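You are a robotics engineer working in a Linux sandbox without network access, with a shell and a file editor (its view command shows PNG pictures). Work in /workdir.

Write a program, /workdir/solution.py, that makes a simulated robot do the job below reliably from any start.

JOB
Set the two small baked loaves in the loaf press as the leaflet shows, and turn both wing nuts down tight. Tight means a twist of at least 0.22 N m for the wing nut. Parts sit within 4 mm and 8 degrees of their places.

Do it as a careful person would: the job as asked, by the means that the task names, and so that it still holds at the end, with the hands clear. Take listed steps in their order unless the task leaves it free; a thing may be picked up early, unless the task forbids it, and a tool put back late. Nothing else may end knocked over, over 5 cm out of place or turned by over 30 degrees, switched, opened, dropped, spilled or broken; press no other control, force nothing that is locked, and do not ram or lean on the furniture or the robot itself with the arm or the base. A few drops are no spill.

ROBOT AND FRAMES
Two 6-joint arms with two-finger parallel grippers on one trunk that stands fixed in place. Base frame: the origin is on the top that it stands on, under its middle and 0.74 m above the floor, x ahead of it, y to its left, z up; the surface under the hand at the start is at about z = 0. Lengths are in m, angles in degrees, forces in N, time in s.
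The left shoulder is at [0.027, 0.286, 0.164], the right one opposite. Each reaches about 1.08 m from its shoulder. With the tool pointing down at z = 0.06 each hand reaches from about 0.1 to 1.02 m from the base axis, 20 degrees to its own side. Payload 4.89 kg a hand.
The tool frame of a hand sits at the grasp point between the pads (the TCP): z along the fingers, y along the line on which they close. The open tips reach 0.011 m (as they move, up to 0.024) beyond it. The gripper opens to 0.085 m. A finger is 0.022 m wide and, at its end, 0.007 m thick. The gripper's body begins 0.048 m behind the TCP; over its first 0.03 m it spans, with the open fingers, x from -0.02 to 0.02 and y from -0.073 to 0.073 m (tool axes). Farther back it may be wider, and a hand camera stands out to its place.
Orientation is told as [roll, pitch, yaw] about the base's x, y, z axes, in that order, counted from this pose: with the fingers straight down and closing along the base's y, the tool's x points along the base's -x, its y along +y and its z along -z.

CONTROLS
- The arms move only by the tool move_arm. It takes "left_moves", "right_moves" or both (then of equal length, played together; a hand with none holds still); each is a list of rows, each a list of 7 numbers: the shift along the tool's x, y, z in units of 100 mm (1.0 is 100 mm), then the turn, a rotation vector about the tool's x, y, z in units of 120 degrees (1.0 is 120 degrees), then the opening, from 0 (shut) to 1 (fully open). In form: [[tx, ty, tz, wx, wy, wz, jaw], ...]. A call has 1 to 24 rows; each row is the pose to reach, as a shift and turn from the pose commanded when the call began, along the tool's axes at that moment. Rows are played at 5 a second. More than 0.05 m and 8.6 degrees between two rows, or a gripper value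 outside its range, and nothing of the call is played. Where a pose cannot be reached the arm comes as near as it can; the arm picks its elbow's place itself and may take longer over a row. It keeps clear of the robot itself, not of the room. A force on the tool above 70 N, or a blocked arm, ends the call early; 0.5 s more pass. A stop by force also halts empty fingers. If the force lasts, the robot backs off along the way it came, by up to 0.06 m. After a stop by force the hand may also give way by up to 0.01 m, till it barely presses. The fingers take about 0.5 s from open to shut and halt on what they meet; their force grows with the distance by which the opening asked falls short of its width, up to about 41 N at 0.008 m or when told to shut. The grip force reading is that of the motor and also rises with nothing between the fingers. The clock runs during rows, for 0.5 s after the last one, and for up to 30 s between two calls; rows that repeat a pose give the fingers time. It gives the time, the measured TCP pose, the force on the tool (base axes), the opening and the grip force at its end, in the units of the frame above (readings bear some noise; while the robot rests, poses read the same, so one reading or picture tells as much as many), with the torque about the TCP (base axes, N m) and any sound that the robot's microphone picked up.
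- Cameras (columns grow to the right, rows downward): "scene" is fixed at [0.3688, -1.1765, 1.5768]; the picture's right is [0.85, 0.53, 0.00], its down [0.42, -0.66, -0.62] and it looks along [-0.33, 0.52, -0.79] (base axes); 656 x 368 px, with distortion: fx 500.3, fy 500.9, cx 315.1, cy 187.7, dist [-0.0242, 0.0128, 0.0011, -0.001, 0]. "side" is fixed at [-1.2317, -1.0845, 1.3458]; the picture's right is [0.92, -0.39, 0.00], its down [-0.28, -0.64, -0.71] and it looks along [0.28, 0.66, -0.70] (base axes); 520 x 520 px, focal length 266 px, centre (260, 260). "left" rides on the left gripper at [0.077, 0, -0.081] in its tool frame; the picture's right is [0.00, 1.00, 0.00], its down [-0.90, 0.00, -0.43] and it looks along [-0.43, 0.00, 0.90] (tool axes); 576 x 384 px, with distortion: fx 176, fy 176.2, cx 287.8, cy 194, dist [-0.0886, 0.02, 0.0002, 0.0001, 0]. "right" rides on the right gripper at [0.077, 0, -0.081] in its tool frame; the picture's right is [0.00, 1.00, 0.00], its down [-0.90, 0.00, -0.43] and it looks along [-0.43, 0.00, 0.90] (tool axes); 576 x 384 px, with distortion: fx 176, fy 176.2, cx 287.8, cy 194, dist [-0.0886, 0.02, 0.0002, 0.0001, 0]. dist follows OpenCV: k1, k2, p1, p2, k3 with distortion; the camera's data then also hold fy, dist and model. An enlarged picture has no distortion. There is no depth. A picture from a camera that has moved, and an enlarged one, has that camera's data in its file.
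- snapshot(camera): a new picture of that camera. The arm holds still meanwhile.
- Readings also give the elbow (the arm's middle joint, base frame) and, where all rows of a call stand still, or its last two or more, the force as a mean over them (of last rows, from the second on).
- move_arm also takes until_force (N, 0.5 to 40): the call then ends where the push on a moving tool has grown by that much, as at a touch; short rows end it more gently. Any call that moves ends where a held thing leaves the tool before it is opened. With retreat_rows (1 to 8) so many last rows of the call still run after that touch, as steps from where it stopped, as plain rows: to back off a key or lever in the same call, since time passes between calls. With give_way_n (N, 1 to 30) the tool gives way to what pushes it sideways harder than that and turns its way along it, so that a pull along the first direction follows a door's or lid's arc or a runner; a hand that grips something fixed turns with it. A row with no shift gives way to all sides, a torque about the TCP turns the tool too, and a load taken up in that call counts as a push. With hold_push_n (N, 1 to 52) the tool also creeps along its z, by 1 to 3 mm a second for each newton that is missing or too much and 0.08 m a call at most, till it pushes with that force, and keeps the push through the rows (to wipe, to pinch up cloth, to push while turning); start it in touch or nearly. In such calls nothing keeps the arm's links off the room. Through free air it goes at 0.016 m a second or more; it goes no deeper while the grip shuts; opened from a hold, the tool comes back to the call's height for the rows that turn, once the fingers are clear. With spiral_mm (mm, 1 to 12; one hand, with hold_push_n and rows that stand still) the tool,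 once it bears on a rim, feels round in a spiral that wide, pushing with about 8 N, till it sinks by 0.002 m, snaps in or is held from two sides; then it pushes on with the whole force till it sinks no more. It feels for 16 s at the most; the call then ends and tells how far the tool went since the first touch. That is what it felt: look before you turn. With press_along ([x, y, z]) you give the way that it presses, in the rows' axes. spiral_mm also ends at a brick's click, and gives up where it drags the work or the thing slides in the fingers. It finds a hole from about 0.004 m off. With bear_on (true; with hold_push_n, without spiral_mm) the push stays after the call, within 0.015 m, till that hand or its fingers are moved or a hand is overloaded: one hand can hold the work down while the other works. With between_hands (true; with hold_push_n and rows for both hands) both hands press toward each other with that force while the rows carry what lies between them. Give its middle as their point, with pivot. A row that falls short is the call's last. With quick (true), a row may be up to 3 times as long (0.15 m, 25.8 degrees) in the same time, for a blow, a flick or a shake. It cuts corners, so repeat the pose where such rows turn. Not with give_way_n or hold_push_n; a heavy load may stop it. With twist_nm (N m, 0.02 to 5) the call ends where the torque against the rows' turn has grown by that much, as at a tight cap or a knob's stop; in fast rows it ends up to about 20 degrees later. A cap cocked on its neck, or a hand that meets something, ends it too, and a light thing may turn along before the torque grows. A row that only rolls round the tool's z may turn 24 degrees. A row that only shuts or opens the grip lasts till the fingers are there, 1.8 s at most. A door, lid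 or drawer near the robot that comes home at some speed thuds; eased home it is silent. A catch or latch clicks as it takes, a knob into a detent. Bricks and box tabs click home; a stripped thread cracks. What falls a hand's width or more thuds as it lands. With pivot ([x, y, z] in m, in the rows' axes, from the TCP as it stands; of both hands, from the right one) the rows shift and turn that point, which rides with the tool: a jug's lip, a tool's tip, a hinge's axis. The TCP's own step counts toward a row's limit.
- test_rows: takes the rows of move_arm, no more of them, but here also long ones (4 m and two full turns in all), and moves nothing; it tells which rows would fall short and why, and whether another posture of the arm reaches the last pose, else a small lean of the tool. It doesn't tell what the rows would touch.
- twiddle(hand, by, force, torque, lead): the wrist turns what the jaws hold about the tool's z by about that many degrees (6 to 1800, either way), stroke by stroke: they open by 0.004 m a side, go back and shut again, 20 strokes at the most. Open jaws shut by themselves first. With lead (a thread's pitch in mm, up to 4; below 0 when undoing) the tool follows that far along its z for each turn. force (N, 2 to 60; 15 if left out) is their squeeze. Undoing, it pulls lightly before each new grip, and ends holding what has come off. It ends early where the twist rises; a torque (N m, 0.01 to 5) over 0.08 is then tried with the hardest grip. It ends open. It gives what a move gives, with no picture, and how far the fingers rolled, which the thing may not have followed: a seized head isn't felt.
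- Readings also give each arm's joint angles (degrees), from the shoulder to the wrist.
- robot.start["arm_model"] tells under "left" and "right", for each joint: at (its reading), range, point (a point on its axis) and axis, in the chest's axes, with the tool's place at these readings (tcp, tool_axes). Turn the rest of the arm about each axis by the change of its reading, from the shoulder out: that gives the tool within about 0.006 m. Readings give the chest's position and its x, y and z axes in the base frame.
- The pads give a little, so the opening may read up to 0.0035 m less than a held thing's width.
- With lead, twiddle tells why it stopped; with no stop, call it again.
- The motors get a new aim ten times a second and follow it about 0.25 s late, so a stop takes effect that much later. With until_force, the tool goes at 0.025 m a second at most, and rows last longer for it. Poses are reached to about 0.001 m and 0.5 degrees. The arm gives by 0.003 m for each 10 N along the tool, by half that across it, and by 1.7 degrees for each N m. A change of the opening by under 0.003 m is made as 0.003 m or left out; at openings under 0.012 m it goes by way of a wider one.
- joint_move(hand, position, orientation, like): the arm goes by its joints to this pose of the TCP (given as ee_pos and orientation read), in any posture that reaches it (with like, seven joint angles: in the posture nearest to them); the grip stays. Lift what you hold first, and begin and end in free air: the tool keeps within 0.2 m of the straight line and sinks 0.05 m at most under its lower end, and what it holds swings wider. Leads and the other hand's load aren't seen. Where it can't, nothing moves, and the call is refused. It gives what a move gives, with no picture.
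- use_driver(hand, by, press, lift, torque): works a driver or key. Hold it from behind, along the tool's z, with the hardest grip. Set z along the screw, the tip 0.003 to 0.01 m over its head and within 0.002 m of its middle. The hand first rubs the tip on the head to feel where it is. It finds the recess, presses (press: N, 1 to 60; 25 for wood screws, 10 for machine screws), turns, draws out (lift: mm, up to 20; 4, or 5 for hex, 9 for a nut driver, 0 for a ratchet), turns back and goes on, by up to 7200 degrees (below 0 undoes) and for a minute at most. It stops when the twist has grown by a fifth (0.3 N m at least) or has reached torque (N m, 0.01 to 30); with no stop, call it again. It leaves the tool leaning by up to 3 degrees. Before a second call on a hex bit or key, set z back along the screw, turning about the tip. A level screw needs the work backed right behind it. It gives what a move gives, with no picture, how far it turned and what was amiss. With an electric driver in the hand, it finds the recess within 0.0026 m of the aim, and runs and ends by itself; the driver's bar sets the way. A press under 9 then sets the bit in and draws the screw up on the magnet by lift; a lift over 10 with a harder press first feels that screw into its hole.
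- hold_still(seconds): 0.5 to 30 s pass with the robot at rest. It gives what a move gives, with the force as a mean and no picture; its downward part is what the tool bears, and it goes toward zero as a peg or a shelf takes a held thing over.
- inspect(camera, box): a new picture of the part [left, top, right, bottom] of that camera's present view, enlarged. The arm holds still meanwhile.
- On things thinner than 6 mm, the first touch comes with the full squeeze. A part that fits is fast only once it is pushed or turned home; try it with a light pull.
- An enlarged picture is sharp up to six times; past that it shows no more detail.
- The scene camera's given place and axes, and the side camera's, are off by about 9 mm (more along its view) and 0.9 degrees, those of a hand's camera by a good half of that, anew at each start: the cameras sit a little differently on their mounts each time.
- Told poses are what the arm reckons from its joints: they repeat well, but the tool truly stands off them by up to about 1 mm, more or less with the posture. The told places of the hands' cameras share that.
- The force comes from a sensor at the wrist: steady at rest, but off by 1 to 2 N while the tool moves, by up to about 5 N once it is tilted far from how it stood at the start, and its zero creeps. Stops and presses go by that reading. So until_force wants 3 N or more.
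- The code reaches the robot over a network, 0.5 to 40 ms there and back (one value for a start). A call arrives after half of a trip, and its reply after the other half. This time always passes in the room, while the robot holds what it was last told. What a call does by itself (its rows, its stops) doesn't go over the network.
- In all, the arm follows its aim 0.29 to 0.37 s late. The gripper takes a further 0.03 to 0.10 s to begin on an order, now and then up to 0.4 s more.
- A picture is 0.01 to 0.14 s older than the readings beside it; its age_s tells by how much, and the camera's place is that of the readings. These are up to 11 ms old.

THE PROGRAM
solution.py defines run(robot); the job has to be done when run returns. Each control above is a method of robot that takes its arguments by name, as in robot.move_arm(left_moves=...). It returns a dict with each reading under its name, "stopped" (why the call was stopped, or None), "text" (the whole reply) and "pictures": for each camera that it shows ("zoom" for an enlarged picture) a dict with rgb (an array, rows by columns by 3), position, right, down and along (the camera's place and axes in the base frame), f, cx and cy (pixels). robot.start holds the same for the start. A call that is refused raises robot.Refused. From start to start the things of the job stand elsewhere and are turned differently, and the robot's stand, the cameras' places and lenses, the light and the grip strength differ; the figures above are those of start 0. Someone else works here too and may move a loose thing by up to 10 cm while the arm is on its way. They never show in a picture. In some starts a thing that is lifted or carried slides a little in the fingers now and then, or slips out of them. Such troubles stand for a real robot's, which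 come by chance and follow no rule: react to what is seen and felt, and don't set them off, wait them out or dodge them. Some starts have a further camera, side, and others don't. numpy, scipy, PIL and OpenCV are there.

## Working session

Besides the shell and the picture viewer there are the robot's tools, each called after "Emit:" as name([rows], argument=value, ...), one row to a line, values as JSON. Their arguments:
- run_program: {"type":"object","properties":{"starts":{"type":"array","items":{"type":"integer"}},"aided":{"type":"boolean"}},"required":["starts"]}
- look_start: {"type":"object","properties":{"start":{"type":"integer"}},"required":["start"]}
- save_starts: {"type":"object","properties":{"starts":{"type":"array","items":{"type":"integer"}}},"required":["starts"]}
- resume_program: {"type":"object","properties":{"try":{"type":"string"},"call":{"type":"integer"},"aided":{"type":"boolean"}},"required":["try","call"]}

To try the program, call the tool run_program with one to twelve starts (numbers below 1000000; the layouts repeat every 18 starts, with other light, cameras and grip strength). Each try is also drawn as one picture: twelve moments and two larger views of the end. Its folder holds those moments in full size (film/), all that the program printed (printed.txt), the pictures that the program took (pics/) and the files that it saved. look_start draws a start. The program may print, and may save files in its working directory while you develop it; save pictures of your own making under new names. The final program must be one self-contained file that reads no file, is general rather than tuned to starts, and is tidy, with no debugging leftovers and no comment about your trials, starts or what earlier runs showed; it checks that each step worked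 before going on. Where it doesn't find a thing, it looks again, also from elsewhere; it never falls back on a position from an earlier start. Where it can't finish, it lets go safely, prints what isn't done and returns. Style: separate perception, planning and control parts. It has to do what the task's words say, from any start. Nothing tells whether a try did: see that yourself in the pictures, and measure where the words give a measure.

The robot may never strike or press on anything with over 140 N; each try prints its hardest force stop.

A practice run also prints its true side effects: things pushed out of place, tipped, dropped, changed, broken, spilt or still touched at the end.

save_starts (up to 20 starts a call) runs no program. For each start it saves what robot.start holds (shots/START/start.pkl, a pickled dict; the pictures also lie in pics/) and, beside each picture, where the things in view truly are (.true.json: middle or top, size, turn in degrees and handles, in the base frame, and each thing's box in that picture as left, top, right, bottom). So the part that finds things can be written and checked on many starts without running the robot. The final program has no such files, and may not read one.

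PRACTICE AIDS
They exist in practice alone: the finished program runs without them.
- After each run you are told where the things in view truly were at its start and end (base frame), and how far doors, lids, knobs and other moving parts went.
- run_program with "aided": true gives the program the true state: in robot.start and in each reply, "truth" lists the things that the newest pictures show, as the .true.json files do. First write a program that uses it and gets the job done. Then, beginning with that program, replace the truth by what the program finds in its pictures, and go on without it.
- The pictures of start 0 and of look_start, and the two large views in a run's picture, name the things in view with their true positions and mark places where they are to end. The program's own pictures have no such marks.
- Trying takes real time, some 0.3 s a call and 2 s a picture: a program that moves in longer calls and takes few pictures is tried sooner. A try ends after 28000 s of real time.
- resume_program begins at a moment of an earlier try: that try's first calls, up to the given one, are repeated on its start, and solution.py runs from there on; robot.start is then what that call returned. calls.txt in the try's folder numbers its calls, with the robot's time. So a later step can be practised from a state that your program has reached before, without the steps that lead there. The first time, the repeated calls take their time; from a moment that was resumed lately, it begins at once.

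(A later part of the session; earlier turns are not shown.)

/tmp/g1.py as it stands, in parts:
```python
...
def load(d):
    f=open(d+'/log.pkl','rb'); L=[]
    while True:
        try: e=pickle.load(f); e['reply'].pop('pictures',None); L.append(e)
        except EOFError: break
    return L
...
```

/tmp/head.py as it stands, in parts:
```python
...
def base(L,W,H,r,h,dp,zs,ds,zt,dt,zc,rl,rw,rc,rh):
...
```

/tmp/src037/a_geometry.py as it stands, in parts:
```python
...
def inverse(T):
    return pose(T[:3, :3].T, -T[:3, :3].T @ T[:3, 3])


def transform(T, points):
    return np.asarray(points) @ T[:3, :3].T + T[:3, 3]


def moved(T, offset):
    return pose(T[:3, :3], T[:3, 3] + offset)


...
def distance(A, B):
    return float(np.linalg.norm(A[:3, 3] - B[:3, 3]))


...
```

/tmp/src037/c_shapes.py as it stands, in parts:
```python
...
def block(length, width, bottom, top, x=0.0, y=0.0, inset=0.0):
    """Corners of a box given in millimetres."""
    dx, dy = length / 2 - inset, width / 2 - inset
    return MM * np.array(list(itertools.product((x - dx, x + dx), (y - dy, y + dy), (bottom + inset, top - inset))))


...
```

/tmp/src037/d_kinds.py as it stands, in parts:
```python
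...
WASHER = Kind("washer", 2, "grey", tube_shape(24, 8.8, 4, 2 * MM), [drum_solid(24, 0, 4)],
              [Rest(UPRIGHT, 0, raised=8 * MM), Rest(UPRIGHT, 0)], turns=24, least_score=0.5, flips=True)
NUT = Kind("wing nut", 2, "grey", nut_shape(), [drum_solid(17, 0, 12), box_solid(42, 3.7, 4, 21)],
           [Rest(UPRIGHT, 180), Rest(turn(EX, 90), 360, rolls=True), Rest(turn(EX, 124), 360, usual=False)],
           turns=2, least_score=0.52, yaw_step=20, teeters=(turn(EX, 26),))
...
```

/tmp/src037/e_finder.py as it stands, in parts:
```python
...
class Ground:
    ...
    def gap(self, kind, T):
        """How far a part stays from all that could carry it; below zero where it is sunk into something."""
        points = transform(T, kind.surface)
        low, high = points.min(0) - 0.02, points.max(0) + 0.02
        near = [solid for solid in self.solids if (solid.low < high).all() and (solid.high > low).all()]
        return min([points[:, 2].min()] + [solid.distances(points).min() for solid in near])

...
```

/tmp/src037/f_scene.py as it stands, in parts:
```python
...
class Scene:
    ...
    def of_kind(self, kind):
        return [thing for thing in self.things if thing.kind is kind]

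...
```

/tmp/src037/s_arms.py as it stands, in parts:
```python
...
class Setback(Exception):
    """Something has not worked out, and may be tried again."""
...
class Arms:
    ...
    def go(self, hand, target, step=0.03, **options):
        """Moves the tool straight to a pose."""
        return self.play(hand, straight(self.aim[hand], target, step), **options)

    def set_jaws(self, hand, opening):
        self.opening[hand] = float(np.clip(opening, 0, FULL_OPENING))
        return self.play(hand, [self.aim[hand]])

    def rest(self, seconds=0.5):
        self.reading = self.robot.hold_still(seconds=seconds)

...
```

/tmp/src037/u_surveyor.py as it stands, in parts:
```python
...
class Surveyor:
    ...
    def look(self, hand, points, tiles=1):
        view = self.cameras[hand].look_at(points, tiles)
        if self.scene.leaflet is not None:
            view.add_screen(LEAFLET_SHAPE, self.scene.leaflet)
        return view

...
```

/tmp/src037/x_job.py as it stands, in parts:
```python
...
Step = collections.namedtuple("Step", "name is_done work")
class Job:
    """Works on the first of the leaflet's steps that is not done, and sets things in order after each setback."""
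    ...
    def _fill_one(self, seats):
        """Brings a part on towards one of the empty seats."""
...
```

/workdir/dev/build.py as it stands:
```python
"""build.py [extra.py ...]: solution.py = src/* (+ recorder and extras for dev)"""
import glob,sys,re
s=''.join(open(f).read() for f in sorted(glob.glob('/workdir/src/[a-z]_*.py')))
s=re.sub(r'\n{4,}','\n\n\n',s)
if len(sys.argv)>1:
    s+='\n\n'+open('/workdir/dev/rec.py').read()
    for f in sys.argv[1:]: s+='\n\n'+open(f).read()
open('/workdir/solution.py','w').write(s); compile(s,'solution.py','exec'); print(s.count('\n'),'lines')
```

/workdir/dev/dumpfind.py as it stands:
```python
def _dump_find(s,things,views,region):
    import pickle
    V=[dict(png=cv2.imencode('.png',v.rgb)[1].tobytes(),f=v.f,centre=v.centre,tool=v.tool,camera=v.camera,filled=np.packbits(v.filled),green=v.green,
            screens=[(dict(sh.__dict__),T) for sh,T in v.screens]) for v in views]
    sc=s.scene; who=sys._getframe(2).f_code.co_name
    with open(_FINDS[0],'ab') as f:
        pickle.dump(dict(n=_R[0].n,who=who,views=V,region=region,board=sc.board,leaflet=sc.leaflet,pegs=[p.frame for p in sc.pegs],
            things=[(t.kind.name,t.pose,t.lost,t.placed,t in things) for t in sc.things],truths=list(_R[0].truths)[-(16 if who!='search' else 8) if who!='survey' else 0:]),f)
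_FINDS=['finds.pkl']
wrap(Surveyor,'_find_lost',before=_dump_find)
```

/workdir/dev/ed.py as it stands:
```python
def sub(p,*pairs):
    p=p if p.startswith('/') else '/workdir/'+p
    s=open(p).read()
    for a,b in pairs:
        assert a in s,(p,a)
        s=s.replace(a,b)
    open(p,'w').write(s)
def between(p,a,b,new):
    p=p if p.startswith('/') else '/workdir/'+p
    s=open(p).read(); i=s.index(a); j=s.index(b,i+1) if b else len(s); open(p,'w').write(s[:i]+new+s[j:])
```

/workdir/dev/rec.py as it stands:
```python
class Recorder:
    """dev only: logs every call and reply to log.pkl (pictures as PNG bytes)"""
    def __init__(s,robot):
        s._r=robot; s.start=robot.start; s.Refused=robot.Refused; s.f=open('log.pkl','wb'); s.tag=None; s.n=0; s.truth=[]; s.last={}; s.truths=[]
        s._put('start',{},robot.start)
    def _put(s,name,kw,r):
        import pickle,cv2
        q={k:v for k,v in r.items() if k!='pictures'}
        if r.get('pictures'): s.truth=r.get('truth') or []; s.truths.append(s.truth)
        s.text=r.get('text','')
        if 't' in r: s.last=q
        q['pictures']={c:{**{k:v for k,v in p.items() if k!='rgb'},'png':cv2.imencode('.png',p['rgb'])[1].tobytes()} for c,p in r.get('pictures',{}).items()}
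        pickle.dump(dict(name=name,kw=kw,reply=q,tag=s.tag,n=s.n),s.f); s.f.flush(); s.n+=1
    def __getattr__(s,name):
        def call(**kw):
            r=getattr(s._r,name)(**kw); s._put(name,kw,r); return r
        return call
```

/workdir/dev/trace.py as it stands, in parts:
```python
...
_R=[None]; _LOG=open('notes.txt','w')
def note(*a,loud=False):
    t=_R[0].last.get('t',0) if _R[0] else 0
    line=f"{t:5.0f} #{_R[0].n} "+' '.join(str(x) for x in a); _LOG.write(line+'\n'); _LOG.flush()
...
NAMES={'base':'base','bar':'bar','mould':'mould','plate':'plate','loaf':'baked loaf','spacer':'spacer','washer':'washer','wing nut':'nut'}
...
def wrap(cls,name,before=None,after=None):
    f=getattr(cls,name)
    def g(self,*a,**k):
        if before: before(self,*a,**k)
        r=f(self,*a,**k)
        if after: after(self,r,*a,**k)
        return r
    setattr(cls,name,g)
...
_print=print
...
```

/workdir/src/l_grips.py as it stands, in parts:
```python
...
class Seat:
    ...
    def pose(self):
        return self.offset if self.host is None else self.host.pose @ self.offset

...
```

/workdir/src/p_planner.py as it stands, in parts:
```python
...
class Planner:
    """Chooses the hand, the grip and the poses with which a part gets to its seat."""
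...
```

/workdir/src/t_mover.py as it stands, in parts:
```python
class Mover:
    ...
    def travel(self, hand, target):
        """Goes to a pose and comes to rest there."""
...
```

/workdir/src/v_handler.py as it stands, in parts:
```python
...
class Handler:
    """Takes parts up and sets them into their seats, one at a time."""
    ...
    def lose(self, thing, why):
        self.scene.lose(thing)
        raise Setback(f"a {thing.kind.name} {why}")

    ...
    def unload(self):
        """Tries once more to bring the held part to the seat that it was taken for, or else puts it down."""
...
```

```bash
cd /workdir && cat > dev/forcedrop.py <<'E'
"""drops nuts and washers over the filled press, again and again"""
_DROP=dict(kinds=((NUT,5),(WASHER,3))); _cnt=collections.Counter(); _stuck=collections.Counter(); _rng=[None]
Job.ROUNDS=150
_place=Handler.place
def place(s,seat,planned,stance):
    k=seat.kind
    if seat.host is None or k not in dict(_DROP['kinds']): return _place(s,seat,planned,stance)
    th=s.mover.load.thing; _cnt[k.name]+=1; _stuck.clear(); note('ARRIVED',k.name,_cnt[k.name]); _print('  arrived',k.name,_cnt[k.name])
    if _cnt[k.name]>dict(_DROP['kinds'])[k]:
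        s.mover.load.transfer=None; return s.unload()
    _rng[0]=_rng[0] or np.random.default_rng(int(abs(s.scene.base.pose[0,3])*1e6)); r=_rng[0]
    s.mover.travel(s.hand,stance.above)
    p=transform(s.scene.base.pose,np.array([r.uniform(-.14,.14),r.uniform(-.045,.045),0.175]))
    s.arms.go(s.hand,moved(s.arms.aim[s.hand],p-s.arms.aim[s.hand][:3,3]))
    s.arms.set_jaws(s.hand,s.arms.gap(s.hand)+0.015); s.arms.rest(1.0)
    th.pose=s.arms.pose(s.hand)@s.mover.load.in_hand; s.mover.load=None
    v=s.surveyor.look(s.hand,transform(s.scene.base.pose,block(500,400,0,10)))
    B=inverse(s.scene.base.pose)
    note('DROPPED',k.name,'at',transform(B,p)*1e3,'now',[(transform(B,np.array(t['centre']))*1e3,t['tilt']) for t in _R[0].truth if NAMES[k.name] in t['name']])
    s.lose(th,'was dropped')
Handler.place=place
_steps0=Job._steps
def _steps(s):
    st=_steps0(s); out=st[:7]
    for k,n in _DROP['kinds']:
        seats=[(nut_seat if k is NUT else washer_seat)(s.scene.base,side) for side in (-1,1)]
        def work(k=k,seats=seats):
            try: s._fill_one(seats)
            except (Setback,Unfinished) as e:
                if 'dropped' not in str(e): _stuck[k.name]+=3 if ('no hand' in str(e) or 'not to be found' in str(e)) else 1
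                if _stuck[k.name]>5:
                    for t in s.scene.of_kind(k):
                        if not t.placed and (t.lost or distance(t.pose,s.scene.base.pose)<0.2): t.placed=True; note('ABANDONED',k.name,t.middle*1e3); _print('  abandoned',k.name); break
                    _stuck.clear()
                raise Setback(str(e))
        out.append(Step(k.name,lambda k=k,n=n:_cnt[k.name]>n or all(t.placed for t in s.scene.of_kind(k)),work))
    return out
Job._steps=_steps
_choices=Planner.choices
def choices(s,things,seats,cost):
    near=[t for t in things if _cnt[t.kind.name] and t is _last[0]]
    return _choices(s,near or things,seats,cost)
Planner.choices=choices
_last=[None]
wrap(Handler,'pick',before=lambda s,t:(_last.__setitem__(0,t.thing),t.grip.rough and note('  ROUGH width',round(t.grip.width*1e3))))
E
python3 dev/build.py dev/trace.py dev/dumpfind.py dev/forcedrop.py && python3 -c "import solution"; rm -f notes.txt fits.pkl finds.pkl
```

```text
3092 lines
```

Emit:
run_program(starts=[172,173,174,175,176,177,178,179], aided=true)

```text
start 172: the program ran to its end; ended at 164 s after 127 calls; force stops 0; side effects: none; picture: runs/038_start172/film.png
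truly, at the start (base frame, m): press base middle [0.295, 0.045, 0.08], turned -90.0 degrees; press bar middle [0.397, 0.045, 0.019], turned -90.0 degrees; press mould middle [0.505, 0.373, 0.039], turned 114.0 degrees; small baked loaf middle [0.373, -0.257, 0.032], turned 84.0 degrees; pressing plate middle [0.473, -0.11, 0.027], turned -90.0 degrees; wooden spacer middle [0.212, 0.367, 0.027], turned 84.0 degrees; black washer middle [0.47, 0.185, 0.022], turned -90.0 degrees; press mould middle [0.366, 0.316, 0.039], turned -139.0 degrees; small baked loaf middle [0.214, -0.165, 0.032], turned -63.0 degrees; pressing plate middle [0.498, -0.246, 0.027], turned -128.0 degrees; wooden spacer middle [0.233, 0.308, 0.027], turned 159.0 degrees; black washer middle [0.47, 0.13, 0.022], turned -90.0 degrees; wing nut middle [0.459, 0.047, 0.021], turned 163.0 degrees; wing nut middle [0.454, -0.011, 0.021], turned -168.0 degrees; loaf press leaflet middle [0.625, 0.045, 0.133], turned -90.0 degrees; green board middle [0.365, 0.045, 0.013], turned -90.0 degrees
truly, at the end (base frame, m): press base middle [0.295, 0.045, 0.08], turned -90.0 degrees; press bar middle [0.397, 0.045, 0.019], turned -90.0 degrees; press mould middle [0.49, 0.335, 0.039], turned -90.0 degrees; small baked loaf middle [0.373, -0.257, 0.032], turned 84.0 degrees; pressing plate middle [0.473, -0.11, 0.027], turned -90.0 degrees; wooden spacer middle [0.212, 0.367, 0.027], turned 84.0 degrees; black washer middle [0.47, 0.185, 0.022], turned -90.0 degrees; press mould middle [0.366, 0.316, 0.039], turned -139.0 degrees; small baked loaf middle [0.214, -0.165, 0.032], turned -63.0 degrees; pressing plate middle [0.498, -0.246, 0.027], turned -128.0 degrees; wooden spacer middle [0.233,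 0.308, 0.027], turned 159.0 degrees; black washer middle [0.47, 0.13, 0.022], turned -90.0 degrees; wing nut middle [0.456, 0.048, 0.02], turned 163.0 degrees; wing nut middle [0.452, -0.011, 0.02], turned -168.0 degrees
Traceback (most recent call last):
  File "solution.py", line 3054, in place
    if seat.host is None or k not in dict(_DROP['kinds']): return _place(s,seat,planned,stance)
                                     ~~~~^^^^^^^^^^^^^^^^
TypeError: unhashable type: 'Kind'

start 173: the program ran to its end; ended at 156 s after 126 calls; force stops 0; side effects: none; picture: runs/038_start173/film.png
truly, at the start (base frame, m): press base middle [0.245, 0.095, 0.08], turned -90.0 degrees; press bar middle [0.347, 0.095, 0.019], turned -90.0 degrees; press mould middle [0.426, 0.385, 0.039], turned -143.0 degrees; small baked loaf middle [0.334, -0.179, 0.032], turned 59.0 degrees; pressing plate middle [0.423, -0.06, 0.027], turned -90.0 degrees; wooden spacer middle [0.192, 0.277, 0.027], turned -43.0 degrees; black washer middle [0.42, 0.235, 0.022], turned -90.0 degrees; press mould middle [0.301, 0.377, 0.039], turned -71.0 degrees; small baked loaf middle [0.246, -0.111, 0.032], turned 74.0 degrees; pressing plate middle [0.454, -0.199, 0.027], turned 104.0 degrees; wooden spacer middle [0.187, 0.382, 0.027], turned -30.0 degrees; black washer middle [0.42, 0.18, 0.022], turned -90.0 degrees; wing nut middle [0.405, 0.015, 0.021], turned 30.0 degrees; wing nut middle [0.358, 0.286, 0.021], turned -114.0 degrees; loaf press leaflet middle [0.578, 0.101, 0.133], turned -89.0 degrees; green board middle [0.315, 0.095, 0.013], turned -90.0 degrees
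truly, at the end (base frame, m): press base middle [0.245, 0.095, 0.08], turned -90.0 degrees; press bar middle [0.347, 0.095, 0.019], turned -90.0 degrees; press mould middle [0.43, 0.384, 0.039], turned -120.0 degrees; small baked loaf middle [0.334, -0.179, 0.032], turned 59.0 degrees; pressing plate middle [0.423, -0.06, 0.027], turned -90.0 degrees; wooden spacer middle [0.192, 0.277, 0.027], turned -43.0 degrees; black washer middle [0.42, 0.235, 0.022], turned -90.0 degrees; press mould middle [0.301, 0.377, 0.039], turned -70.0 degrees; small baked loaf middle [0.246, -0.111, 0.032], turned 74.0 degrees; pressing plate middle [0.454, -0.199, 0.027], turned 104.0 degrees; wooden spacer middle [0.187, 0.382, 0.027], turned -30.0 degrees; black washer middle [0.42, 0.18, 0.022], turned -90.0 degrees; wing nut middle [0.403, 0.014, 0.02], turned 30.0 degrees; wing nut middle [0.357, 0.283, 0.02], turned -114.0 degrees
Traceback (most recent call last):
  File "solution.py", line 3054, in place
    if seat.host is None or k not in dict(_DROP['kinds']): return _place(s,seat,planned,stance)
                                     ~~~~^^^^^^^^^^^^^^^^
TypeError: unhashable type: 'Kind'

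start 174: the program ran to its end; ended at 237 s after 200 calls; force stops 0; side effects: none; picture: runs/038_start174/film.png
truly, at the start (base frame, m): press base middle [0.192, -0.024, 0.078], turned 75.0 degrees; press bar middle [0.397, 0.045, 0.019], turned -90.0 degrees; press mould middle [0.494, 0.353, 0.039], turned -128.0 degrees; small baked loaf middle [0.416, -0.207, 0.032], turned -179.0 degrees; pressing plate middle [0.473, -0.11, 0.027], turned -90.0 degrees; wooden spacer middle [0.225, 0.335, 0.027], turned -25.0 degrees; black washer middle [0.47, 0.185, 0.022], turned -90.0 degrees; press mould middle [0.362, 0.272, 0.039], turned -55.0 degrees; small baked loaf middle [0.291, -0.282, 0.032], turned -67.0 degrees; pressing plate middle [0.531, -0.259, 0.024], turned -177.0 degrees; wooden spacer middle [0.249, 0.188, 0.027], turned 133.0 degrees; black washer middle [0.47, 0.13, 0.022], turned -90.0 degrees; wing nut middle [0.489, 0.082, 0.021], turned 8.0 degrees; wing nut middle [0.492, 0.025, 0.021], turned 49.0 degrees; loaf press leaflet middle [0.625, 0.045, 0.133], turned -90.0 degrees; green board middle [0.365, 0.045, 0.013], turned -90.0 degrees
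truly, at the end (base frame, m): press base middle [0.241, -0.038, 0.08], turned 94.0 degrees; press bar middle [0.397, 0.045, 0.019], turned -90.0 degrees; press mould middle [0.479, 0.335, 0.039], turned -120.0 degrees; small baked loaf middle [0.416, -0.207, 0.032], turned -179.0 degrees; pressing plate middle [0.473, -0.11, 0.027], turned -90.0 degrees; wooden spacer middle [0.225, 0.335, 0.027], turned -25.0 degrees; black washer middle [0.47, 0.185, 0.022], turned -90.0 degrees; press mould middle [0.362, 0.272, 0.039], turned -55.0 degrees; small baked loaf middle [0.291, -0.282, 0.032], turned -67.0 degrees; pressing plate middle [0.531, -0.259, 0.024], turned -177.0 degrees; wooden spacer middle [0.249, 0.188, 0.027], turned 133.0 degrees; black washer middle [0.47, 0.13, 0.022], turned -90.0 degrees; wing nut middle [0.487, 0.082, 0.02], turned 8.0 degrees; wing nut middle [0.49, 0.023, 0.02], turned 49.0 degrees
Setback: the grip is too weak to lift a base.
Traceback (most recent call last):
  File "solution.py", line 3054, in place
    if seat.host is None or k not in dict(_DROP['kinds']): return _place(s,seat,planned,stance)
                                     ~~~~^^^^^^^^^^^^^^^^
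TypeError: unhashable type: 'Kind'

start 175: the program ran to its end; ended at 283 s after 238 calls; force stops 0; side effects: none; picture: runs/038_start175/film.png
truly, at the start (base frame, m): press base middle [0.182, 0.025, 0.077], turned -62.0 degrees; press bar middle [0.397, 0.045, 0.019], turned -90.0 degrees; press mould middle [0.478, 0.398, 0.036], turned -8.0 degrees; small baked loaf middle [0.379, -0.215, 0.032], turned -49.0 degrees; pressing plate middle [0.473, -0.11, 0.027], turned -90.0 degrees; wooden spacer middle [0.232, 0.222, 0.027], turned 140.0 degrees; black washer middle [0.47, 0.185, 0.022], turned -90.0 degrees; press mould middle [0.37, 0.29, 0.039], turned -88.0 degrees; small baked loaf middle [0.248, -0.21, 0.032], turned -34.0 degrees; pressing plate middle [0.473, -0.225, 0.027], turned -90.0 degrees; wooden spacer middle [0.171, 0.302, 0.015], turned 97.0 degrees; black washer middle [0.47, 0.13, 0.022], turned -90.0 degrees; wing nut middle [0.35, 0.216, 0.02], turned -2.0 degrees; wing nut middle [0.471, 0.064, 0.02], turned 91.0 degrees; loaf press leaflet middle [0.625, 0.045, 0.133], turned -90.0 degrees; green board middle [0.365, 0.045, 0.013], turned -90.0 degrees
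truly, at the end (base frame, m): press base middle [0.25, 0.042, 0.08], turned -90.0 degrees; press bar middle [0.397, 0.045, 0.019], turned -90.0 degrees; press mould middle [0.478, 0.399, 0.036], turned -8.0 degrees; small baked loaf middle [0.379, -0.215, 0.032], turned -49.0 degrees; pressing plate middle [0.473, -0.11, 0.027], turned -90.0 degrees; wooden spacer middle [0.232, 0.222, 0.027], turned 140.0 degrees; black washer middle [0.47, 0.185, 0.022], turned -90.0 degrees; press mould middle [0.309, 0.334, 0.039], turned -90.0 degrees; small baked loaf middle [0.248, -0.21, 0.032], turned -34.0 degrees; pressing plate middle [0.473, -0.225, 0.027], turned -90.0 degrees; wooden spacer middle [0.171, 0.302, 0.015], turned 97.0 degrees; black washer middle [0.47, 0.13, 0.022], turned -90.0 degrees; wing nut middle [0.331, 0.201, 0.023], turned -159.0 degrees; wing nut middle [0.471, 0.064, 0.02], turned 91.0 degrees
Setback: the grip is too weak to lift a base.
Traceback (most recent call last):
  File "solution.py", line 3054, in place
    if seat.host is None or k not in dict(_DROP['kinds']): return _place(s,seat,planned,stance)
                                     ~~~~^^^^^^^^^^^^^^^^
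TypeError: unhashable type: 'Kind'

start 176: the program ran to its end; ended at 186 s after 152 calls; force stops 0; side effects: none; picture: runs/038_start176/film.png
truly, at the start (base frame, m): press base middle [0.191, -0.112, 0.08], turned -96.0 degrees; press bar middle [0.347, -0.005, 0.019], turned -90.0 degrees; press mould middle [0.415, 0.313, 0.039], turned 125.0 degrees; small baked loaf middle [0.33, -0.245, 0.032], turned -87.0 degrees; pressing plate middle [0.423, -0.16, 0.027], turned -90.0 degrees; wooden spacer middle [0.193, 0.181, 0.027], turned 111.0 degrees; black washer middle [0.42, 0.135, 0.022], turned -90.0 degrees; press mould middle [0.317, 0.274, 0.039], turned 93.0 degrees; small baked loaf middle [0.237, -0.339, 0.032], turned -20.0 degrees; pressing plate middle [0.403, -0.368, 0.023], turned -56.0 degrees; wooden spacer middle [0.239, 0.313, 0.027], turned 8.0 degrees; black washer middle [0.42, 0.08, 0.022], turned -90.0 degrees; wing nut middle [0.276, 0.106, 0.021], turned -112.0 degrees; wing nut middle [0.302, -0.163, 0.021], turned -100.0 degrees; loaf press leaflet middle [0.58, -0.031, 0.133], turned -90.0 degrees; green board middle [0.315, -0.005, 0.013], turned -90.0 degrees
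truly, at the end (base frame, m): press base middle [0.191, -0.112, 0.08], turned -96.0 degrees; press bar middle [0.347, -0.005, 0.019], turned -90.0 degrees; press mould middle [0.441, 0.285, 0.039], turned 90.0 degrees; small baked loaf middle [0.33, -0.245, 0.032], turned -87.0 degrees; pressing plate middle [0.423, -0.16, 0.027], turned -90.0 degrees; wooden spacer middle [0.193, 0.181, 0.027], turned 111.0 degrees; black washer middle [0.42, 0.135, 0.022], turned -90.0 degrees; press mould middle [0.317, 0.274, 0.039], turned 93.0 degrees; small baked loaf middle [0.237, -0.339, 0.032], turned -20.0 degrees; pressing plate middle [0.403, -0.368, 0.023], turned -56.0 degrees; wooden spacer middle [0.239, 0.313, 0.027], turned 8.0 degrees; black washer middle [0.42, 0.08, 0.022], turned -90.0 degrees; wing nut middle [0.275, 0.103, 0.02], turned -111.0 degrees; wing nut middle [0.284, -0.105, 0.023], turned -100.0 degrees
Traceback (most recent call last):
  File "solution.py", line 3054, in place
    if seat.host is None or k not in dict(_DROP['kinds']): return _place(s,seat,planned,stance)
                                     ~~~~^^^^^^^^^^^^^^^^
TypeError: unhashable type: 'Kind'

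start 177: the program ran to its end; ended at 320 s after 261 calls; force stops 0; side effects: none; picture: runs/038_start177/film.png
truly, at the start (base frame, m): press base middle [0.181, 0.026, 0.076], turned -70.0 degrees; press bar middle [0.397, 0.045, 0.019], turned -90.0 degrees; press mould middle [0.403, 0.4, 0.036], turned 173.0 degrees; small baked loaf middle [0.385, -0.275, 0.032], turned 71.0 degrees; pressing plate middle [0.396, -0.151, 0.027], turned -8.0 degrees; wooden spacer middle [0.184, 0.364, 0.015], turned -94.0 degrees; black washer middle [0.47, 0.185, 0.022], turned -90.0 degrees; press mould middle [0.436, 0.28, 0.039], turned -150.0 degrees; small baked loaf middle [0.193, -0.227, 0.029], turned 32.0 degrees; pressing plate middle [0.555, -0.279, 0.015], turned 81.0 degrees; wooden spacer middle [0.28, 0.252, 0.027], turned -142.0 degrees; black washer middle [0.47, 0.13, 0.022], turned -90.0 degrees; wing nut middle [0.327, 0.02, 0.021], turned -178.0 degrees; wing nut middle [0.348, 0.128, 0.021], turned 86.0 degrees; loaf press leaflet middle [0.626, 0.065, 0.133], turned -90.0 degrees; green board middle [0.365, 0.045, 0.013], turned -90.0 degrees
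truly, at the end (base frame, m): press base middle [0.243, 0.036, 0.08], turned -96.0 degrees; press bar middle [0.397, 0.045, 0.019], turned -90.0 degrees; press mould middle [0.403, 0.4, 0.036], turned 173.0 degrees; small baked loaf middle [0.385, -0.275, 0.032], turned 71.0 degrees; pressing plate middle [0.396, -0.151, 0.027], turned -8.0 degrees; wooden spacer middle [0.184, 0.364, 0.015], turned -94.0 degrees; black washer middle [0.47, 0.185, 0.022], turned -90.0 degrees; press mould middle [0.439, 0.274, 0.039], turned -150.0 degrees; small baked loaf middle [0.193, -0.227, 0.029], turned 32.0 degrees; pressing plate middle [0.555, -0.279, 0.015], turned 81.0 degrees; wooden spacer middle [0.28, 0.252, 0.027], turned -142.0 degrees; black washer middle [0.47, 0.13, 0.022], turned -90.0 degrees; wing nut middle [0.341, 0.021, 0.023], turned 163.0 degrees; wing nut middle [0.321, 0.191, 0.023], turned -164.0 degrees
Setback: the grip is too weak to lift a base.
Traceback (most recent call last):
  File "solution.py", line 3054, in place
    if seat.host is None or k not in dict(_DROP['kinds']): return _place(s,seat,planned,stance)
                                     ~~~~^^^^^^^^^^^^^^^^
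TypeError: unhashable type: 'Kind'

start 178: the program ran to its end; ended at 185 s after 153 calls; force stops 0; side effects: none; picture: runs/038_start178/film.png
truly, at the start (base frame, m): press base middle [0.225, 0.046, 0.08], turned -114.0 degrees; press bar middle [0.397, 0.045, 0.019], turned -90.0 degrees; press mould middle [0.487, 0.347, 0.039], turned -88.0 degrees; small baked loaf middle [0.38, -0.195, 0.032], turned -87.0 degrees; pressing plate middle [0.473, -0.11, 0.027], turned -90.0 degrees; wooden spacer middle [0.221, 0.275, 0.027], turned 51.0 degrees; black washer middle [0.47, 0.185, 0.022], turned -90.0 degrees; press mould middle [0.361, 0.359, 0.039], turned -165.0 degrees; small baked loaf middle [0.223, -0.234, 0.032], turned -55.0 degrees; pressing plate middle [0.545, -0.296, 0.021], turned 45.0 degrees; wooden spacer middle [0.194, 0.366, 0.015], turned 21.0 degrees; black washer middle [0.47, 0.13, 0.022], turned -90.0 degrees; wing nut middle [0.479, 0.078, 0.021], turned 83.0 degrees; wing nut middle [0.47, -0.011, 0.023], turned -90.0 degrees; loaf press leaflet middle [0.625, 0.045, 0.133], turned -90.0 degrees; red napkin middle [0.356, 0.535, 0.021], its own corners [[0.315, 0.555, 0.001], [0.341, 0.435, 0.003], [0.331, 0.595, 0.03], [0.366, 0.623, 0.001]], 20% lying open
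truly, at the end (base frame, m): press base middle [0.269, 0.045, 0.08], turned -98.0 degrees; press bar middle [0.397, 0.045, 0.019], turned -90.0 degrees; press mould middle [0.487, 0.347, 0.039], turned -88.0 degrees; small baked loaf middle [0.38, -0.195, 0.032], turned -87.0 degrees; pressing plate middle [0.473, -0.11, 0.027], turned -90.0 degrees; wooden spacer middle [0.221, 0.275, 0.027], turned 51.0 degrees; black washer middle [0.47, 0.185, 0.022], turned -90.0 degrees; press mould middle [0.35, 0.355, 0.039], turned 180.0 degrees; small baked loaf middle [0.223, -0.234, 0.032], turned -55.0 degrees; pressing plate middle [0.545, -0.296, 0.021], turned 45.0 degrees; wooden spacer middle [0.194, 0.366, 0.015], turned 21.0 degrees; black washer middle [0.47, 0.13, 0.022], turned -90.0 degrees; wing nut middle [0.478, 0.075, 0.02], turned 83.0 degrees; wing nut middle [0.47, -0.011, 0.023], turned -90.0 degrees
Traceback (most recent call last):
  File "solution.py", line 3054, in place
    if seat.host is None or k not in dict(_DROP['kinds']): return _place(s,seat,planned,stance)
                                     ~~~~^^^^^^^^^^^^^^^^
TypeError: unhashable type: 'Kind'

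start 179: the program ran to its end; ended at 163 s after 127 calls; force stops 0; side effects: none; picture: runs/038_start179/film.png
truly, at the start (base frame, m): press base middle [0.269, -0.061, 0.08], turned -96.0 degrees; press bar middle [0.391, 0.034, 0.019], turned -89.0 degrees; press mould middle [0.486, 0.364, 0.039], turned 171.0 degrees; small baked loaf middle [0.378, -0.206, 0.032], turned -86.0 degrees; pressing plate middle [0.465, -0.103, 0.027], turned -58.0 degrees; wooden spacer middle [0.27, 0.203, 0.027], turned -115.0 degrees; black washer middle [0.462, 0.176, 0.022], turned -89.0 degrees; press mould middle [0.36, 0.279, 0.039], turned -87.0 degrees; small baked loaf middle [0.298, -0.285, 0.032], turned -71.0 degrees; pressing plate middle [0.427, -0.3, 0.027], turned -21.0 degrees; wooden spacer middle [0.29, 0.371, 0.027], turned 70.0 degrees; black washer middle [0.463, 0.121, 0.022], turned -89.0 degrees; wing nut middle [0.458, 0.07, 0.021], turned -123.0 degrees; loaf press leaflet middle [0.629, 0.024, 0.133], turned -90.0 degrees; green board middle [0.359, 0.034, 0.013], turned -89.0 degrees
truly, at the end (base frame, m): press base middle [0.269, -0.061, 0.08], turned -96.0 degrees; press bar middle [0.391, 0.034, 0.019], turned -89.0 degrees; press mould middle [0.48, 0.325, 0.039], turned -88.0 degrees; small baked loaf middle [0.378, -0.206, 0.032], turned -86.0 degrees; pressing plate middle [0.465, -0.103, 0.027], turned -58.0 degrees; wooden spacer middle [0.27, 0.203, 0.027], turned -115.0 degrees; black washer middle [0.462, 0.176, 0.022], turned -89.0 degrees; press mould middle [0.36, 0.279, 0.039], turned -87.0 degrees; small baked loaf middle [0.298, -0.285, 0.032], turned -71.0 degrees; pressing plate middle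 [0.427, -0.3, 0.027], turned -21.0 degrees; wooden spacer middle [0.29, 0.371, 0.027], turned 70.0 degrees; black washer middle [0.463, 0.121, 0.022], turned -89.0 degrees; wing nut middle [0.35, 0.199, 0.02], turned -173.0 degrees; wing nut middle [0.457, 0.068, 0.02], turned -123.0 degrees
Traceback (most recent call last):
  File "solution.py", line 3054, in place
    if seat.host is None or k not in dict(_DROP['kinds']): return _place(s,seat,planned,stance)
                                     ~~~~^^^^^^^^^^^^^^^^
TypeError: unhashable type: 'Kind'
```

```bash
cd /workdir && python3 - <<'E'
exec(open('dev/ed.py').read())
sub('dev/forcedrop.py',
 ("_DROP=dict(kinds=((NUT,5),(WASHER,3)));","_DROP=dict(kinds=((NUT,5),(WASHER,3))); _N={k.name:n for k,n in _DROP['kinds']};"),
 ("k not in dict(_DROP['kinds'])","k.name not in _N"),("dict(_DROP['kinds'])[k]","_N[k.name]"))
E
python3 dev/build.py dev/trace.py dev/dumpfind.py dev/forcedrop.py && python3 -c "import solution"; rm -rf notes.txt fits.pkl finds.pkl runs/038_*; df -h /workdir | tail -1; du -sh runs
```

```text
3092 lines
/dev/vda        252G   19G   63G  23% /
16G	runs
```

Emit:
run_program(starts=[172,173,174,176,178,179], aided=true)

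```text
start 172: the program ran to its end; ended at 4011 s after 3042 calls; force stops 0; side effects: none; picture: runs/039_start172/film.png
truly, at the start (base frame, m): press base middle [0.295, 0.045, 0.08], turned -90.0 degrees; press bar middle [0.397, 0.045, 0.019], turned -90.0 degrees; press mould middle [0.505, 0.373, 0.039], turned 114.0 degrees; small baked loaf middle [0.373, -0.257, 0.032], turned 84.0 degrees; pressing plate middle [0.473, -0.11, 0.027], turned -90.0 degrees; wooden spacer middle [0.212, 0.367, 0.027], turned 84.0 degrees; black washer middle [0.47, 0.185, 0.022], turned -90.0 degrees; press mould middle [0.366, 0.316, 0.039], turned -139.0 degrees; small baked loaf middle [0.214, -0.165, 0.032], turned -63.0 degrees; pressing plate middle [0.498, -0.246, 0.027], turned -128.0 degrees; wooden spacer middle [0.233, 0.308, 0.027], turned 159.0 degrees; black washer middle [0.47, 0.13, 0.022], turned -90.0 degrees; wing nut middle [0.459, 0.047, 0.021], turned 163.0 degrees; wing nut middle [0.454, -0.011, 0.021], turned -168.0 degrees; loaf press leaflet middle [0.625, 0.045, 0.133], turned -90.0 degrees; green board middle [0.365, 0.045, 0.013], turned -90.0 degrees
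truly, at the end (base frame, m): press base middle [0.296, 0.045, 0.08], turned -90.0 degrees; press bar middle [0.296, 0.045, 0.119], turned -90.0 degrees; press mould middle [0.296, 0.098, 0.057], turned 90.0 degrees; small baked loaf middle [0.297, 0.099, 0.054], turned 90.0 degrees; pressing plate middle [0.296, 0.097, 0.088], turned -90.0 degrees; wooden spacer middle [0.297, -0.008, 0.097], turned 52.0 degrees; black washer middle [0.236, -0.059, 0.014], turned -112.0 degrees; press mould middle [0.297, -0.008, 0.057], turned 90.0 degrees; small baked loaf middle [0.297, -0.006, 0.054], turned -86.0 degrees; pressing plate middle [0.298, -0.008, 0.089], turned -90.0 degrees; black washer middle [0.342, 0.056, 0.032], turned -76.0 degrees; wing nut middle [0.254, -0.01, 0.041], turned -121.0 degrees; wing nut middle [0.268, 0.1, 0.095], turned -118.0 degrees
Setback: a loaf is not between the fingers.
  arrived wing nut 1
Setback: a wing nut was dropped.
  arrived wing nut 2
Setback: a wing nut was dropped.
Setback: a wing nut is not to be found.
  abandoned wing nut
Setback: a wing nut is not to be found.
  arrived wing nut 3
Setback: a wing nut was dropped.
Setback: a wing nut is not to be found.
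Setback: a wing nut is not where it was.
  abandoned wing nut
Setback: a wing nut is not to be found.
  arrived washer 1
Setback: a washer was dropped.
  arrived washer 2
Setback: a washer was dropped.
Setback: a washer is not between the fingers.
Setback: a washer is not between the fingers.
Setback: a washer is not between the fingers.
Setback: a washer is not between the fingers.
Setback: a washer is not between the fingers.
  abandoned washer
Setback: a washer is not between the fingers.
  arrived washer 3
Setback: a washer was dropped.
Setback: a washer is not between the fingers.
Setback: a washer is not between the fingers.
Setback: a washer is not between the fingers.
Setback: a washer is not between the fingers.
Setback: a washer is not between the fingers.
  abandoned washer
Setback: a washer is not between the fingers.
The loaves are in the press, and both wing nuts are tight.

start 173: the program ran to its end; ended at 3453 s after 2646 calls; force stops 0; side effects: none; picture: runs/039_start173/film.png
truly, at the start (base frame, m): press base middle [0.245, 0.095, 0.08], turned -90.0 degrees; press bar middle [0.347, 0.095, 0.019], turned -90.0 degrees; press mould middle [0.426, 0.385, 0.039], turned -143.0 degrees; small baked loaf middle [0.334, -0.179, 0.032], turned 59.0 degrees; pressing plate middle [0.423, -0.06, 0.027], turned -90.0 degrees; wooden spacer middle [0.192, 0.277, 0.027], turned -43.0 degrees; black washer middle [0.42, 0.235, 0.022], turned -90.0 degrees; press mould middle [0.301, 0.377, 0.039], turned -71.0 degrees; small baked loaf middle [0.246, -0.111, 0.032], turned 74.0 degrees; pressing plate middle [0.454, -0.199, 0.027], turned 104.0 degrees; wooden spacer middle [0.187, 0.382, 0.027], turned -30.0 degrees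; black washer middle [0.42, 0.18, 0.022], turned -90.0 degrees; wing nut middle [0.405, 0.015, 0.021], turned 30.0 degrees; wing nut middle [0.358, 0.286, 0.021], turned -114.0 degrees; loaf press leaflet middle [0.578, 0.101, 0.133], turned -89.0 degrees; green board middle [0.315, 0.095, 0.013], turned -90.0 degrees
truly, at the end (base frame, m): press base middle [0.245, 0.095, 0.08], turned -90.0 degrees; press bar middle [0.245, 0.095, 0.119], turned -90.0 degrees; press mould middle [0.245, 0.147, 0.057], turned 90.0 degrees; small baked loaf middle [0.246, 0.043, 0.054], turned 90.0 degrees; pressing plate middle [0.245, 0.147, 0.088], turned -91.0 degrees; wooden spacer middle [0.245, 0.147, 0.097], turned 51.0 degrees; black washer middle [0.284, -0.02, 0.032], turned 82.0 degrees; press mould middle [0.245, 0.043, 0.057], turned 90.0 degrees; small baked loaf middle [0.247, 0.148, 0.054], turned 90.0 degrees; pressing plate middle [0.245, 0.043, 0.089], turned -89.0 degrees; black washer middle [0.361, 0.134, 0.014], turned 56.0 degrees; wing nut middle [0.211, -0.185, 0.023], turned 150.0 degrees; wing nut middle [0.21, -0.058, 0.031], turned 80.0 degrees
Setback: a wing nut is not between the fingers.
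  arrived wing nut 1
Setback: a wing nut was dropped.
Setback: a wing nut is not to be found.
  abandoned wing nut
Setback: a wing nut is not to be found.
  arrived wing nut 2
Setback: a wing nut was dropped.
  arrived wing nut 3
Setback: a wing nut was dropped.
  arrived wing nut 4
Setback: a wing nut was dropped.
  arrived wing nut 5
Setback: a wing nut was dropped.
  arrived wing nut 6
  arrived washer 1
Setback: a washer was dropped.
Setback: a washer is not between the fingers.
Setback: a washer is not between the fingers.
Setback: a washer is not where it was.
  abandoned washer
Setback: a washer is not to be found.
  arrived washer 2
Setback: a washer was dropped.
  arrived washer 3
Setback: a washer was dropped.
  arrived washer 4
The loaves are in the press, and both wing nuts are tight.

start 174: the program ran to its end; ended at 3964 s after 3485 calls; force stops 0; side effects: none; picture: runs/039_start174/film.png
truly, at the start (base frame, m): press base middle [0.192, -0.024, 0.078], turned 75.0 degrees; press bar middle [0.397, 0.045, 0.019], turned -90.0 degrees; press mould middle [0.494, 0.353, 0.039], turned -128.0 degrees; small baked loaf middle [0.416, -0.207, 0.032], turned -179.0 degrees; pressing plate middle [0.473, -0.11, 0.027], turned -90.0 degrees; wooden spacer middle [0.225, 0.335, 0.027], turned -25.0 degrees; black washer middle [0.47, 0.185, 0.022], turned -90.0 degrees; press mould middle [0.362, 0.272, 0.039], turned -55.0 degrees; small baked loaf middle [0.291, -0.282, 0.032], turned -67.0 degrees; pressing plate middle [0.531, -0.259, 0.024], turned -177.0 degrees; wooden spacer middle [0.249, 0.188, 0.027], turned 133.0 degrees; black washer middle [0.47, 0.13, 0.022], turned -90.0 degrees; wing nut middle [0.489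, 0.082, 0.021], turned 8.0 degrees; wing nut middle [0.492, 0.025, 0.021], turned 49.0 degrees; loaf press leaflet middle [0.625, 0.045, 0.133], turned -90.0 degrees; green board middle [0.365, 0.045, 0.013], turned -90.0 degrees
truly, at the end (base frame, m): press base middle [0.244, -0.031, 0.08], turned 94.0 degrees; press bar middle [0.244, -0.031, 0.119], turned -86.0 degrees; press mould middle [0.24, 0.021, 0.057], turned 94.0 degrees; small baked loaf middle [0.239, 0.021, 0.054], turned 94.0 degrees; pressing plate middle [0.249, -0.083, 0.088], turned -86.0 degrees; wooden spacer middle [0.249, -0.083, 0.097], turned 15.0 degrees; black washer middle [0.218, -0.144, 0.035], turned 75.0 degrees; press mould middle [0.249, -0.083, 0.057], turned -86.0 degrees; small baked loaf middle [0.249, -0.083, 0.054], turned -87.0 degrees; pressing plate middle [0.24, 0.021, 0.088], turned -86.0 degrees; wooden spacer middle [0.24, 0.021, 0.097], turned 111.0 degrees; black washer middle [0.267, 0.106, 0.032], turned -96.0 degrees; wing nut middle [0.277, -0.088, 0.095], turned -56.0 degrees; wing nut middle [0.439, 0.045, 0.023], turned 30.0 degrees
Setback: the grip is too weak to lift a base.
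  arrived wing nut 1
Setback: a wing nut was dropped.
  arrived wing nut 2
Setback: a wing nut was dropped.
  arrived wing nut 3
Setback: a wing nut was dropped.
Setback: no hand can take a wing nut where it lies.
  arrived wing nut 4
Setback: a wing nut was dropped.
  arrived wing nut 5
Setback: a wing nut was dropped.
Setback: a wing nut is not to be found.
  abandoned wing nut
Setback: a wing nut is not to be found.
  arrived wing nut 6
  arrived washer 1
Setback: a washer was dropped.
Setback: a washer is not to be found.
  abandoned washer
Setback: a washer is not to be found.
  arrived washer 2
Setback: a washer was dropped.
Setback: a washer is not where it was.
Setback: a washer is not between the fingers.
Setback: a washer is not where it was.
  abandoned washer
Setback: a washer is not to be found.
The loaves are in the press, and both wing nuts are tight.

start 176: the program ran to its end; ended at 3161 s after 2341 calls; force stops 0; side effects: none; picture: runs/039_start176/film.png
truly, at the start (base frame, m): press base middle [0.191, -0.112, 0.08], turned -96.0 degrees; press bar middle [0.347, -0.005, 0.019], turned -90.0 degrees; press mould middle [0.415, 0.313, 0.039], turned 125.0 degrees; small baked loaf middle [0.33, -0.245, 0.032], turned -87.0 degrees; pressing plate middle [0.423, -0.16, 0.027], turned -90.0 degrees; wooden spacer middle [0.193, 0.181, 0.027], turned 111.0 degrees; black washer middle [0.42, 0.135, 0.022], turned -90.0 degrees; press mould middle [0.317, 0.274, 0.039], turned 93.0 degrees; small baked loaf middle [0.237, -0.339, 0.032], turned -20.0 degrees; pressing plate middle [0.403, -0.368, 0.023], turned -56.0 degrees; wooden spacer middle [0.239, 0.313, 0.027], turned 8.0 degrees; black washer middle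 [0.42, 0.08, 0.022], turned -90.0 degrees; wing nut middle [0.276, 0.106, 0.021], turned -112.0 degrees; wing nut middle [0.302, -0.163, 0.021], turned -100.0 degrees; loaf press leaflet middle [0.58, -0.031, 0.133], turned -90.0 degrees; green board middle [0.315, -0.005, 0.013], turned -90.0 degrees
truly, at the end (base frame, m): press base middle [0.192, -0.112, 0.08], turned -96.0 degrees; press bar middle [0.192, -0.113, 0.124], turned -96.0 degrees; press mould middle [0.198, -0.06, 0.057], turned 84.0 degrees; small baked loaf middle [0.187, -0.165, 0.054], turned 83.0 degrees; pressing plate middle [0.185, -0.165, 0.088], turned -97.0 degrees; wooden spacer middle [0.185, -0.165, 0.097], turned 83.0 degrees; black washer middle [0.42, 0.135, 0.022], turned -90.0 degrees; press mould middle [0.186, -0.164, 0.057], turned 83.0 degrees; small baked loaf middle [0.2, -0.059, 0.054], turned -98.0 degrees; pressing plate middle [0.201, -0.046, 0.094], turned -96.0 degrees; wooden spacer middle [0.202, -0.048, 0.103], turned 17.0 degrees; black washer middle [0.42, 0.08, 0.022], turned -90.0 degrees; wing nut middle [0.208, -0.252, 0.041], turned -142.0 degrees; wing nut middle [0.198, 0.12, 0.023], turned 140.0 degrees; green board middle [0.315, -0.005, 0.013], turned -90.0 degrees
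 the left hand finds no free way.
Setback: the left hand finds no free way.
Setback: the left hand finds no free way.
Setback: the left hand finds no free way.
Setback: the left hand finds no free way.
Setback: the left hand finds no free way.
Setback: the left hand finds no free way.
Setback: the left hand finds no free way.
Setback: the left hand finds no free way.
Setback: the left hand finds no free way.
Setback: the left hand finds no free way.
Setback: the left hand finds no free way.
Setback: the left hand finds no free way.
Setback: the left hand finds no free way.
Setback: the left hand finds no free way.
Setback: the left hand finds no free way.
Setback: the left hand finds no free way.
Setback: the left hand finds no free way.
Setback: the left hand finds no free way.
Setback: the left hand finds no free way.
Setback: the left hand finds no free way.
Setback: the left hand finds no free way.
Setback: the left hand finds no free way.
Setback: the left hand finds no free way.
Setback: the left hand finds no free way.
Setback: the left hand finds no free way.
Setback: the left hand finds no free way.
Setback: the left hand finds no free way.
Setback: the left hand finds no free way.
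Setback: the left hand finds no free way.
Setback: the left hand finds no free way.
Setback: the left hand finds no free way.
Setback: the left hand finds no free way.
Setback: the left hand finds no free way.
Setback: the left hand finds no free way.
Setback: the left hand finds no free way.
Setback: the left hand finds no free way.
Setback: the left hand finds no free way.
Setback: the left hand finds no free way.
Setback: the left hand finds no free way.
Setback: the left hand finds no free way.
Setback: the left hand finds no free way.
Setback: the left hand finds no free way.
Setback: the left hand finds no free way.
Setback: the left hand finds no free way.
Setback: the left hand finds no free way.
Setback: the left hand finds no free way.
Setback: the left hand finds no free way.
Setback: the left hand finds no free way.
Setback: the left hand finds no free way.
Setback: the left hand finds no free way.
Setback: the left hand finds no free way.
Setback: the left hand finds no free way.
Setback: the left hand finds no free way.
Setback: the left hand finds no free way.
Setback: the left hand finds no free way.
Setback: the left hand finds no free way.
Not done, because it has been tried too often: washer.
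While clearing the hands: the left hand finds no free way.

start 178: the program ran to its end; ended at 3818 s after 3389 calls; force stops 0; side effects: none; picture: runs/039_start178/film.png
truly, at the start (base frame, m): press base middle [0.225, 0.046, 0.08], turned -114.0 degrees; press bar middle [0.397, 0.045, 0.019], turned -90.0 degrees; press mould middle [0.487, 0.347, 0.039], turned -88.0 degrees; small baked loaf middle [0.38, -0.195, 0.032], turned -87.0 degrees; pressing plate middle [0.473, -0.11, 0.027], turned -90.0 degrees; wooden spacer middle [0.221, 0.275, 0.027], turned 51.0 degrees; black washer middle [0.47, 0.185, 0.022], turned -90.0 degrees; press mould middle [0.361, 0.359, 0.039], turned -165.0 degrees; small baked loaf middle [0.223, -0.234, 0.032], turned -55.0 degrees; pressing plate middle [0.545, -0.296, 0.021], turned 45.0 degrees; wooden spacer middle [0.194, 0.366, 0.015], turned 21.0 degrees; black washer middle [0.47, 0.13, 0.022], turned -90.0 degrees; wing nut middle [0.479, 0.078, 0.021], turned 83.0 degrees; wing nut middle [0.47, -0.011, 0.023], turned -90.0 degrees; loaf press leaflet middle [0.625, 0.045, 0.133], turned -90.0 degrees; red napkin middle [0.356, 0.535, 0.021], its own corners [[0.315, 0.555, 0.001], [0.341, 0.435, 0.003], [0.331, 0.595, 0.03], [0.366, 0.623, 0.001]], 20% lying open
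truly, at the end (base frame, m): press base middle [0.269, 0.046, 0.08], turned -98.0 degrees; press bar middle [0.269, 0.046, 0.119], turned -98.0 degrees; press mould middle [0.262, -0.005, 0.057], turned 82.0 degrees; small baked loaf middle [0.277, 0.099, 0.054], turned -101.0 degrees; pressing plate middle [0.262, -0.005, 0.088], turned -99.0 degrees; wooden spacer middle [0.275, 0.096, 0.097], turned 59.0 degrees; black washer middle [0.331, 0.086, 0.023], turned -85.0 degrees; press mould middle [0.276, 0.097, 0.057], turned 82.0 degrees; small baked loaf middle [0.261, -0.006, 0.054], turned 81.0 degrees; pressing plate middle [0.275, 0.096, 0.089], turned 82.0 degrees; wooden spacer middle [0.262, -0.005, 0.097], turned 26.0 degrees; black washer middle [0.289, 0.286, 0.014], turned -47.0 degrees; wing nut middle [0.421, 0.055, 0.023], turned 30.0 degrees; wing nut middle [0.279, 0.142, 0.137], turned 127.0 degrees
Setback: a plate is not where it was.
Setback: a plate is not between the fingers.
  arrived wing nut 1
Setback: a wing nut was dropped.
  arrived wing nut 2
Setback: a wing nut was dropped.
Setback: a wing nut is not between the fingers.
  arrived wing nut 3
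Setback: a wing nut was dropped.
  arrived wing nut 4
Setback: a wing nut was dropped.
  arrived wing nut 5
Setback: a wing nut was dropped.
Setback: a wing nut is not to be found.
  abandoned wing nut
Setback: a wing nut is not to be found.
  arrived wing nut 6
  arrived washer 1
Setback: a washer was dropped.
Setback: a washer is not to be found.
  abandoned washer
Setback: a washer is not to be found.
  arrived washer 2
Setback: a washer was dropped.
  arrived washer 3
Setback: a washer was dropped.
Setback: a washer is not to be found.
  arrived washer 4
The loaves are in the press, and both wing nuts are tight.

start 179: the program ran to its end; ended at 3713 s after 3291 calls; force stops 0; side effects: none; picture: runs/039_start179/film.png
truly, at the start (base frame, m): press base middle [0.269, -0.061, 0.08], turned -96.0 degrees; press bar middle [0.391, 0.034, 0.019], turned -89.0 degrees; press mould middle [0.486, 0.364, 0.039], turned 171.0 degrees; small baked loaf middle [0.378, -0.206, 0.032], turned -86.0 degrees; pressing plate middle [0.465, -0.103, 0.027], turned -58.0 degrees; wooden spacer middle [0.27, 0.203, 0.027], turned -115.0 degrees; black washer middle [0.462, 0.176, 0.022], turned -89.0 degrees; press mould middle [0.36, 0.279, 0.039], turned -87.0 degrees; small baked loaf middle [0.298, -0.285, 0.032], turned -71.0 degrees; pressing plate middle [0.427, -0.3, 0.027], turned -21.0 degrees; wooden spacer middle [0.29, 0.371, 0.027], turned 70.0 degrees; black washer middle [0.463, 0.121, 0.022], turned -89.0 degrees; wing nut middle [0.458, 0.07, 0.021], turned -123.0 degrees; loaf press leaflet middle [0.629, 0.024, 0.133], turned -90.0 degrees; green board middle [0.359, 0.034, 0.013], turned -89.0 degrees
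truly, at the end (base frame, m): press base middle [0.269, -0.061, 0.08], turned -96.0 degrees; press bar middle [0.269, -0.061, 0.119], turned -96.0 degrees; press mould middle [0.274, -0.009, 0.057], turned 84.0 degrees; pressing plate middle [0.274, -0.01, 0.088], turned 84.0 degrees; black washer middle [0.294, -0.177, 0.032], turned -115.0 degrees; press mould middle [0.263, -0.112, 0.057], turned -96.0 degrees; small baked loaf middle [0.263, -0.112, 0.054], turned -95.0 degrees; pressing plate middle [0.263, -0.112, 0.088], turned 85.0 degrees; wooden spacer middle [0.275, -0.01, 0.097], turned 16.0 degrees; black washer middle [0.269, -0.19, 0.041], turned -110.0 degrees; wing nut middle [0.266, -0.146, 0.137], turned -126.0 degrees; wing nut middle [0.416, 0.025, 0.023], turned 151.0 degrees
  arrived wing nut 1
Setback: a wing nut was dropped.
  arrived wing nut 2
Setback: a wing nut was dropped.
  arrived wing nut 3
Setback: a wing nut was dropped.
  arrived wing nut 4
Setback: a wing nut was dropped.
  arrived wing nut 5
Setback: a wing nut was dropped.
Setback: a wing nut is not to be found.
  abandoned wing nut
Setback: a wing nut is not to be found.
  arrived wing nut 6
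  arrived washer 1
Setback: a washer was dropped.
Setback: a washer is not to be found.
  abandoned washer
Setback: a washer is not to be found.
  arrived washer 2
Setback: a washer was dropped.
Setback: a washer is not to be found.
  abandoned washer
Setback: a washer is not to be found.
The loaves are in the press, and both wing nuts are tight.
```

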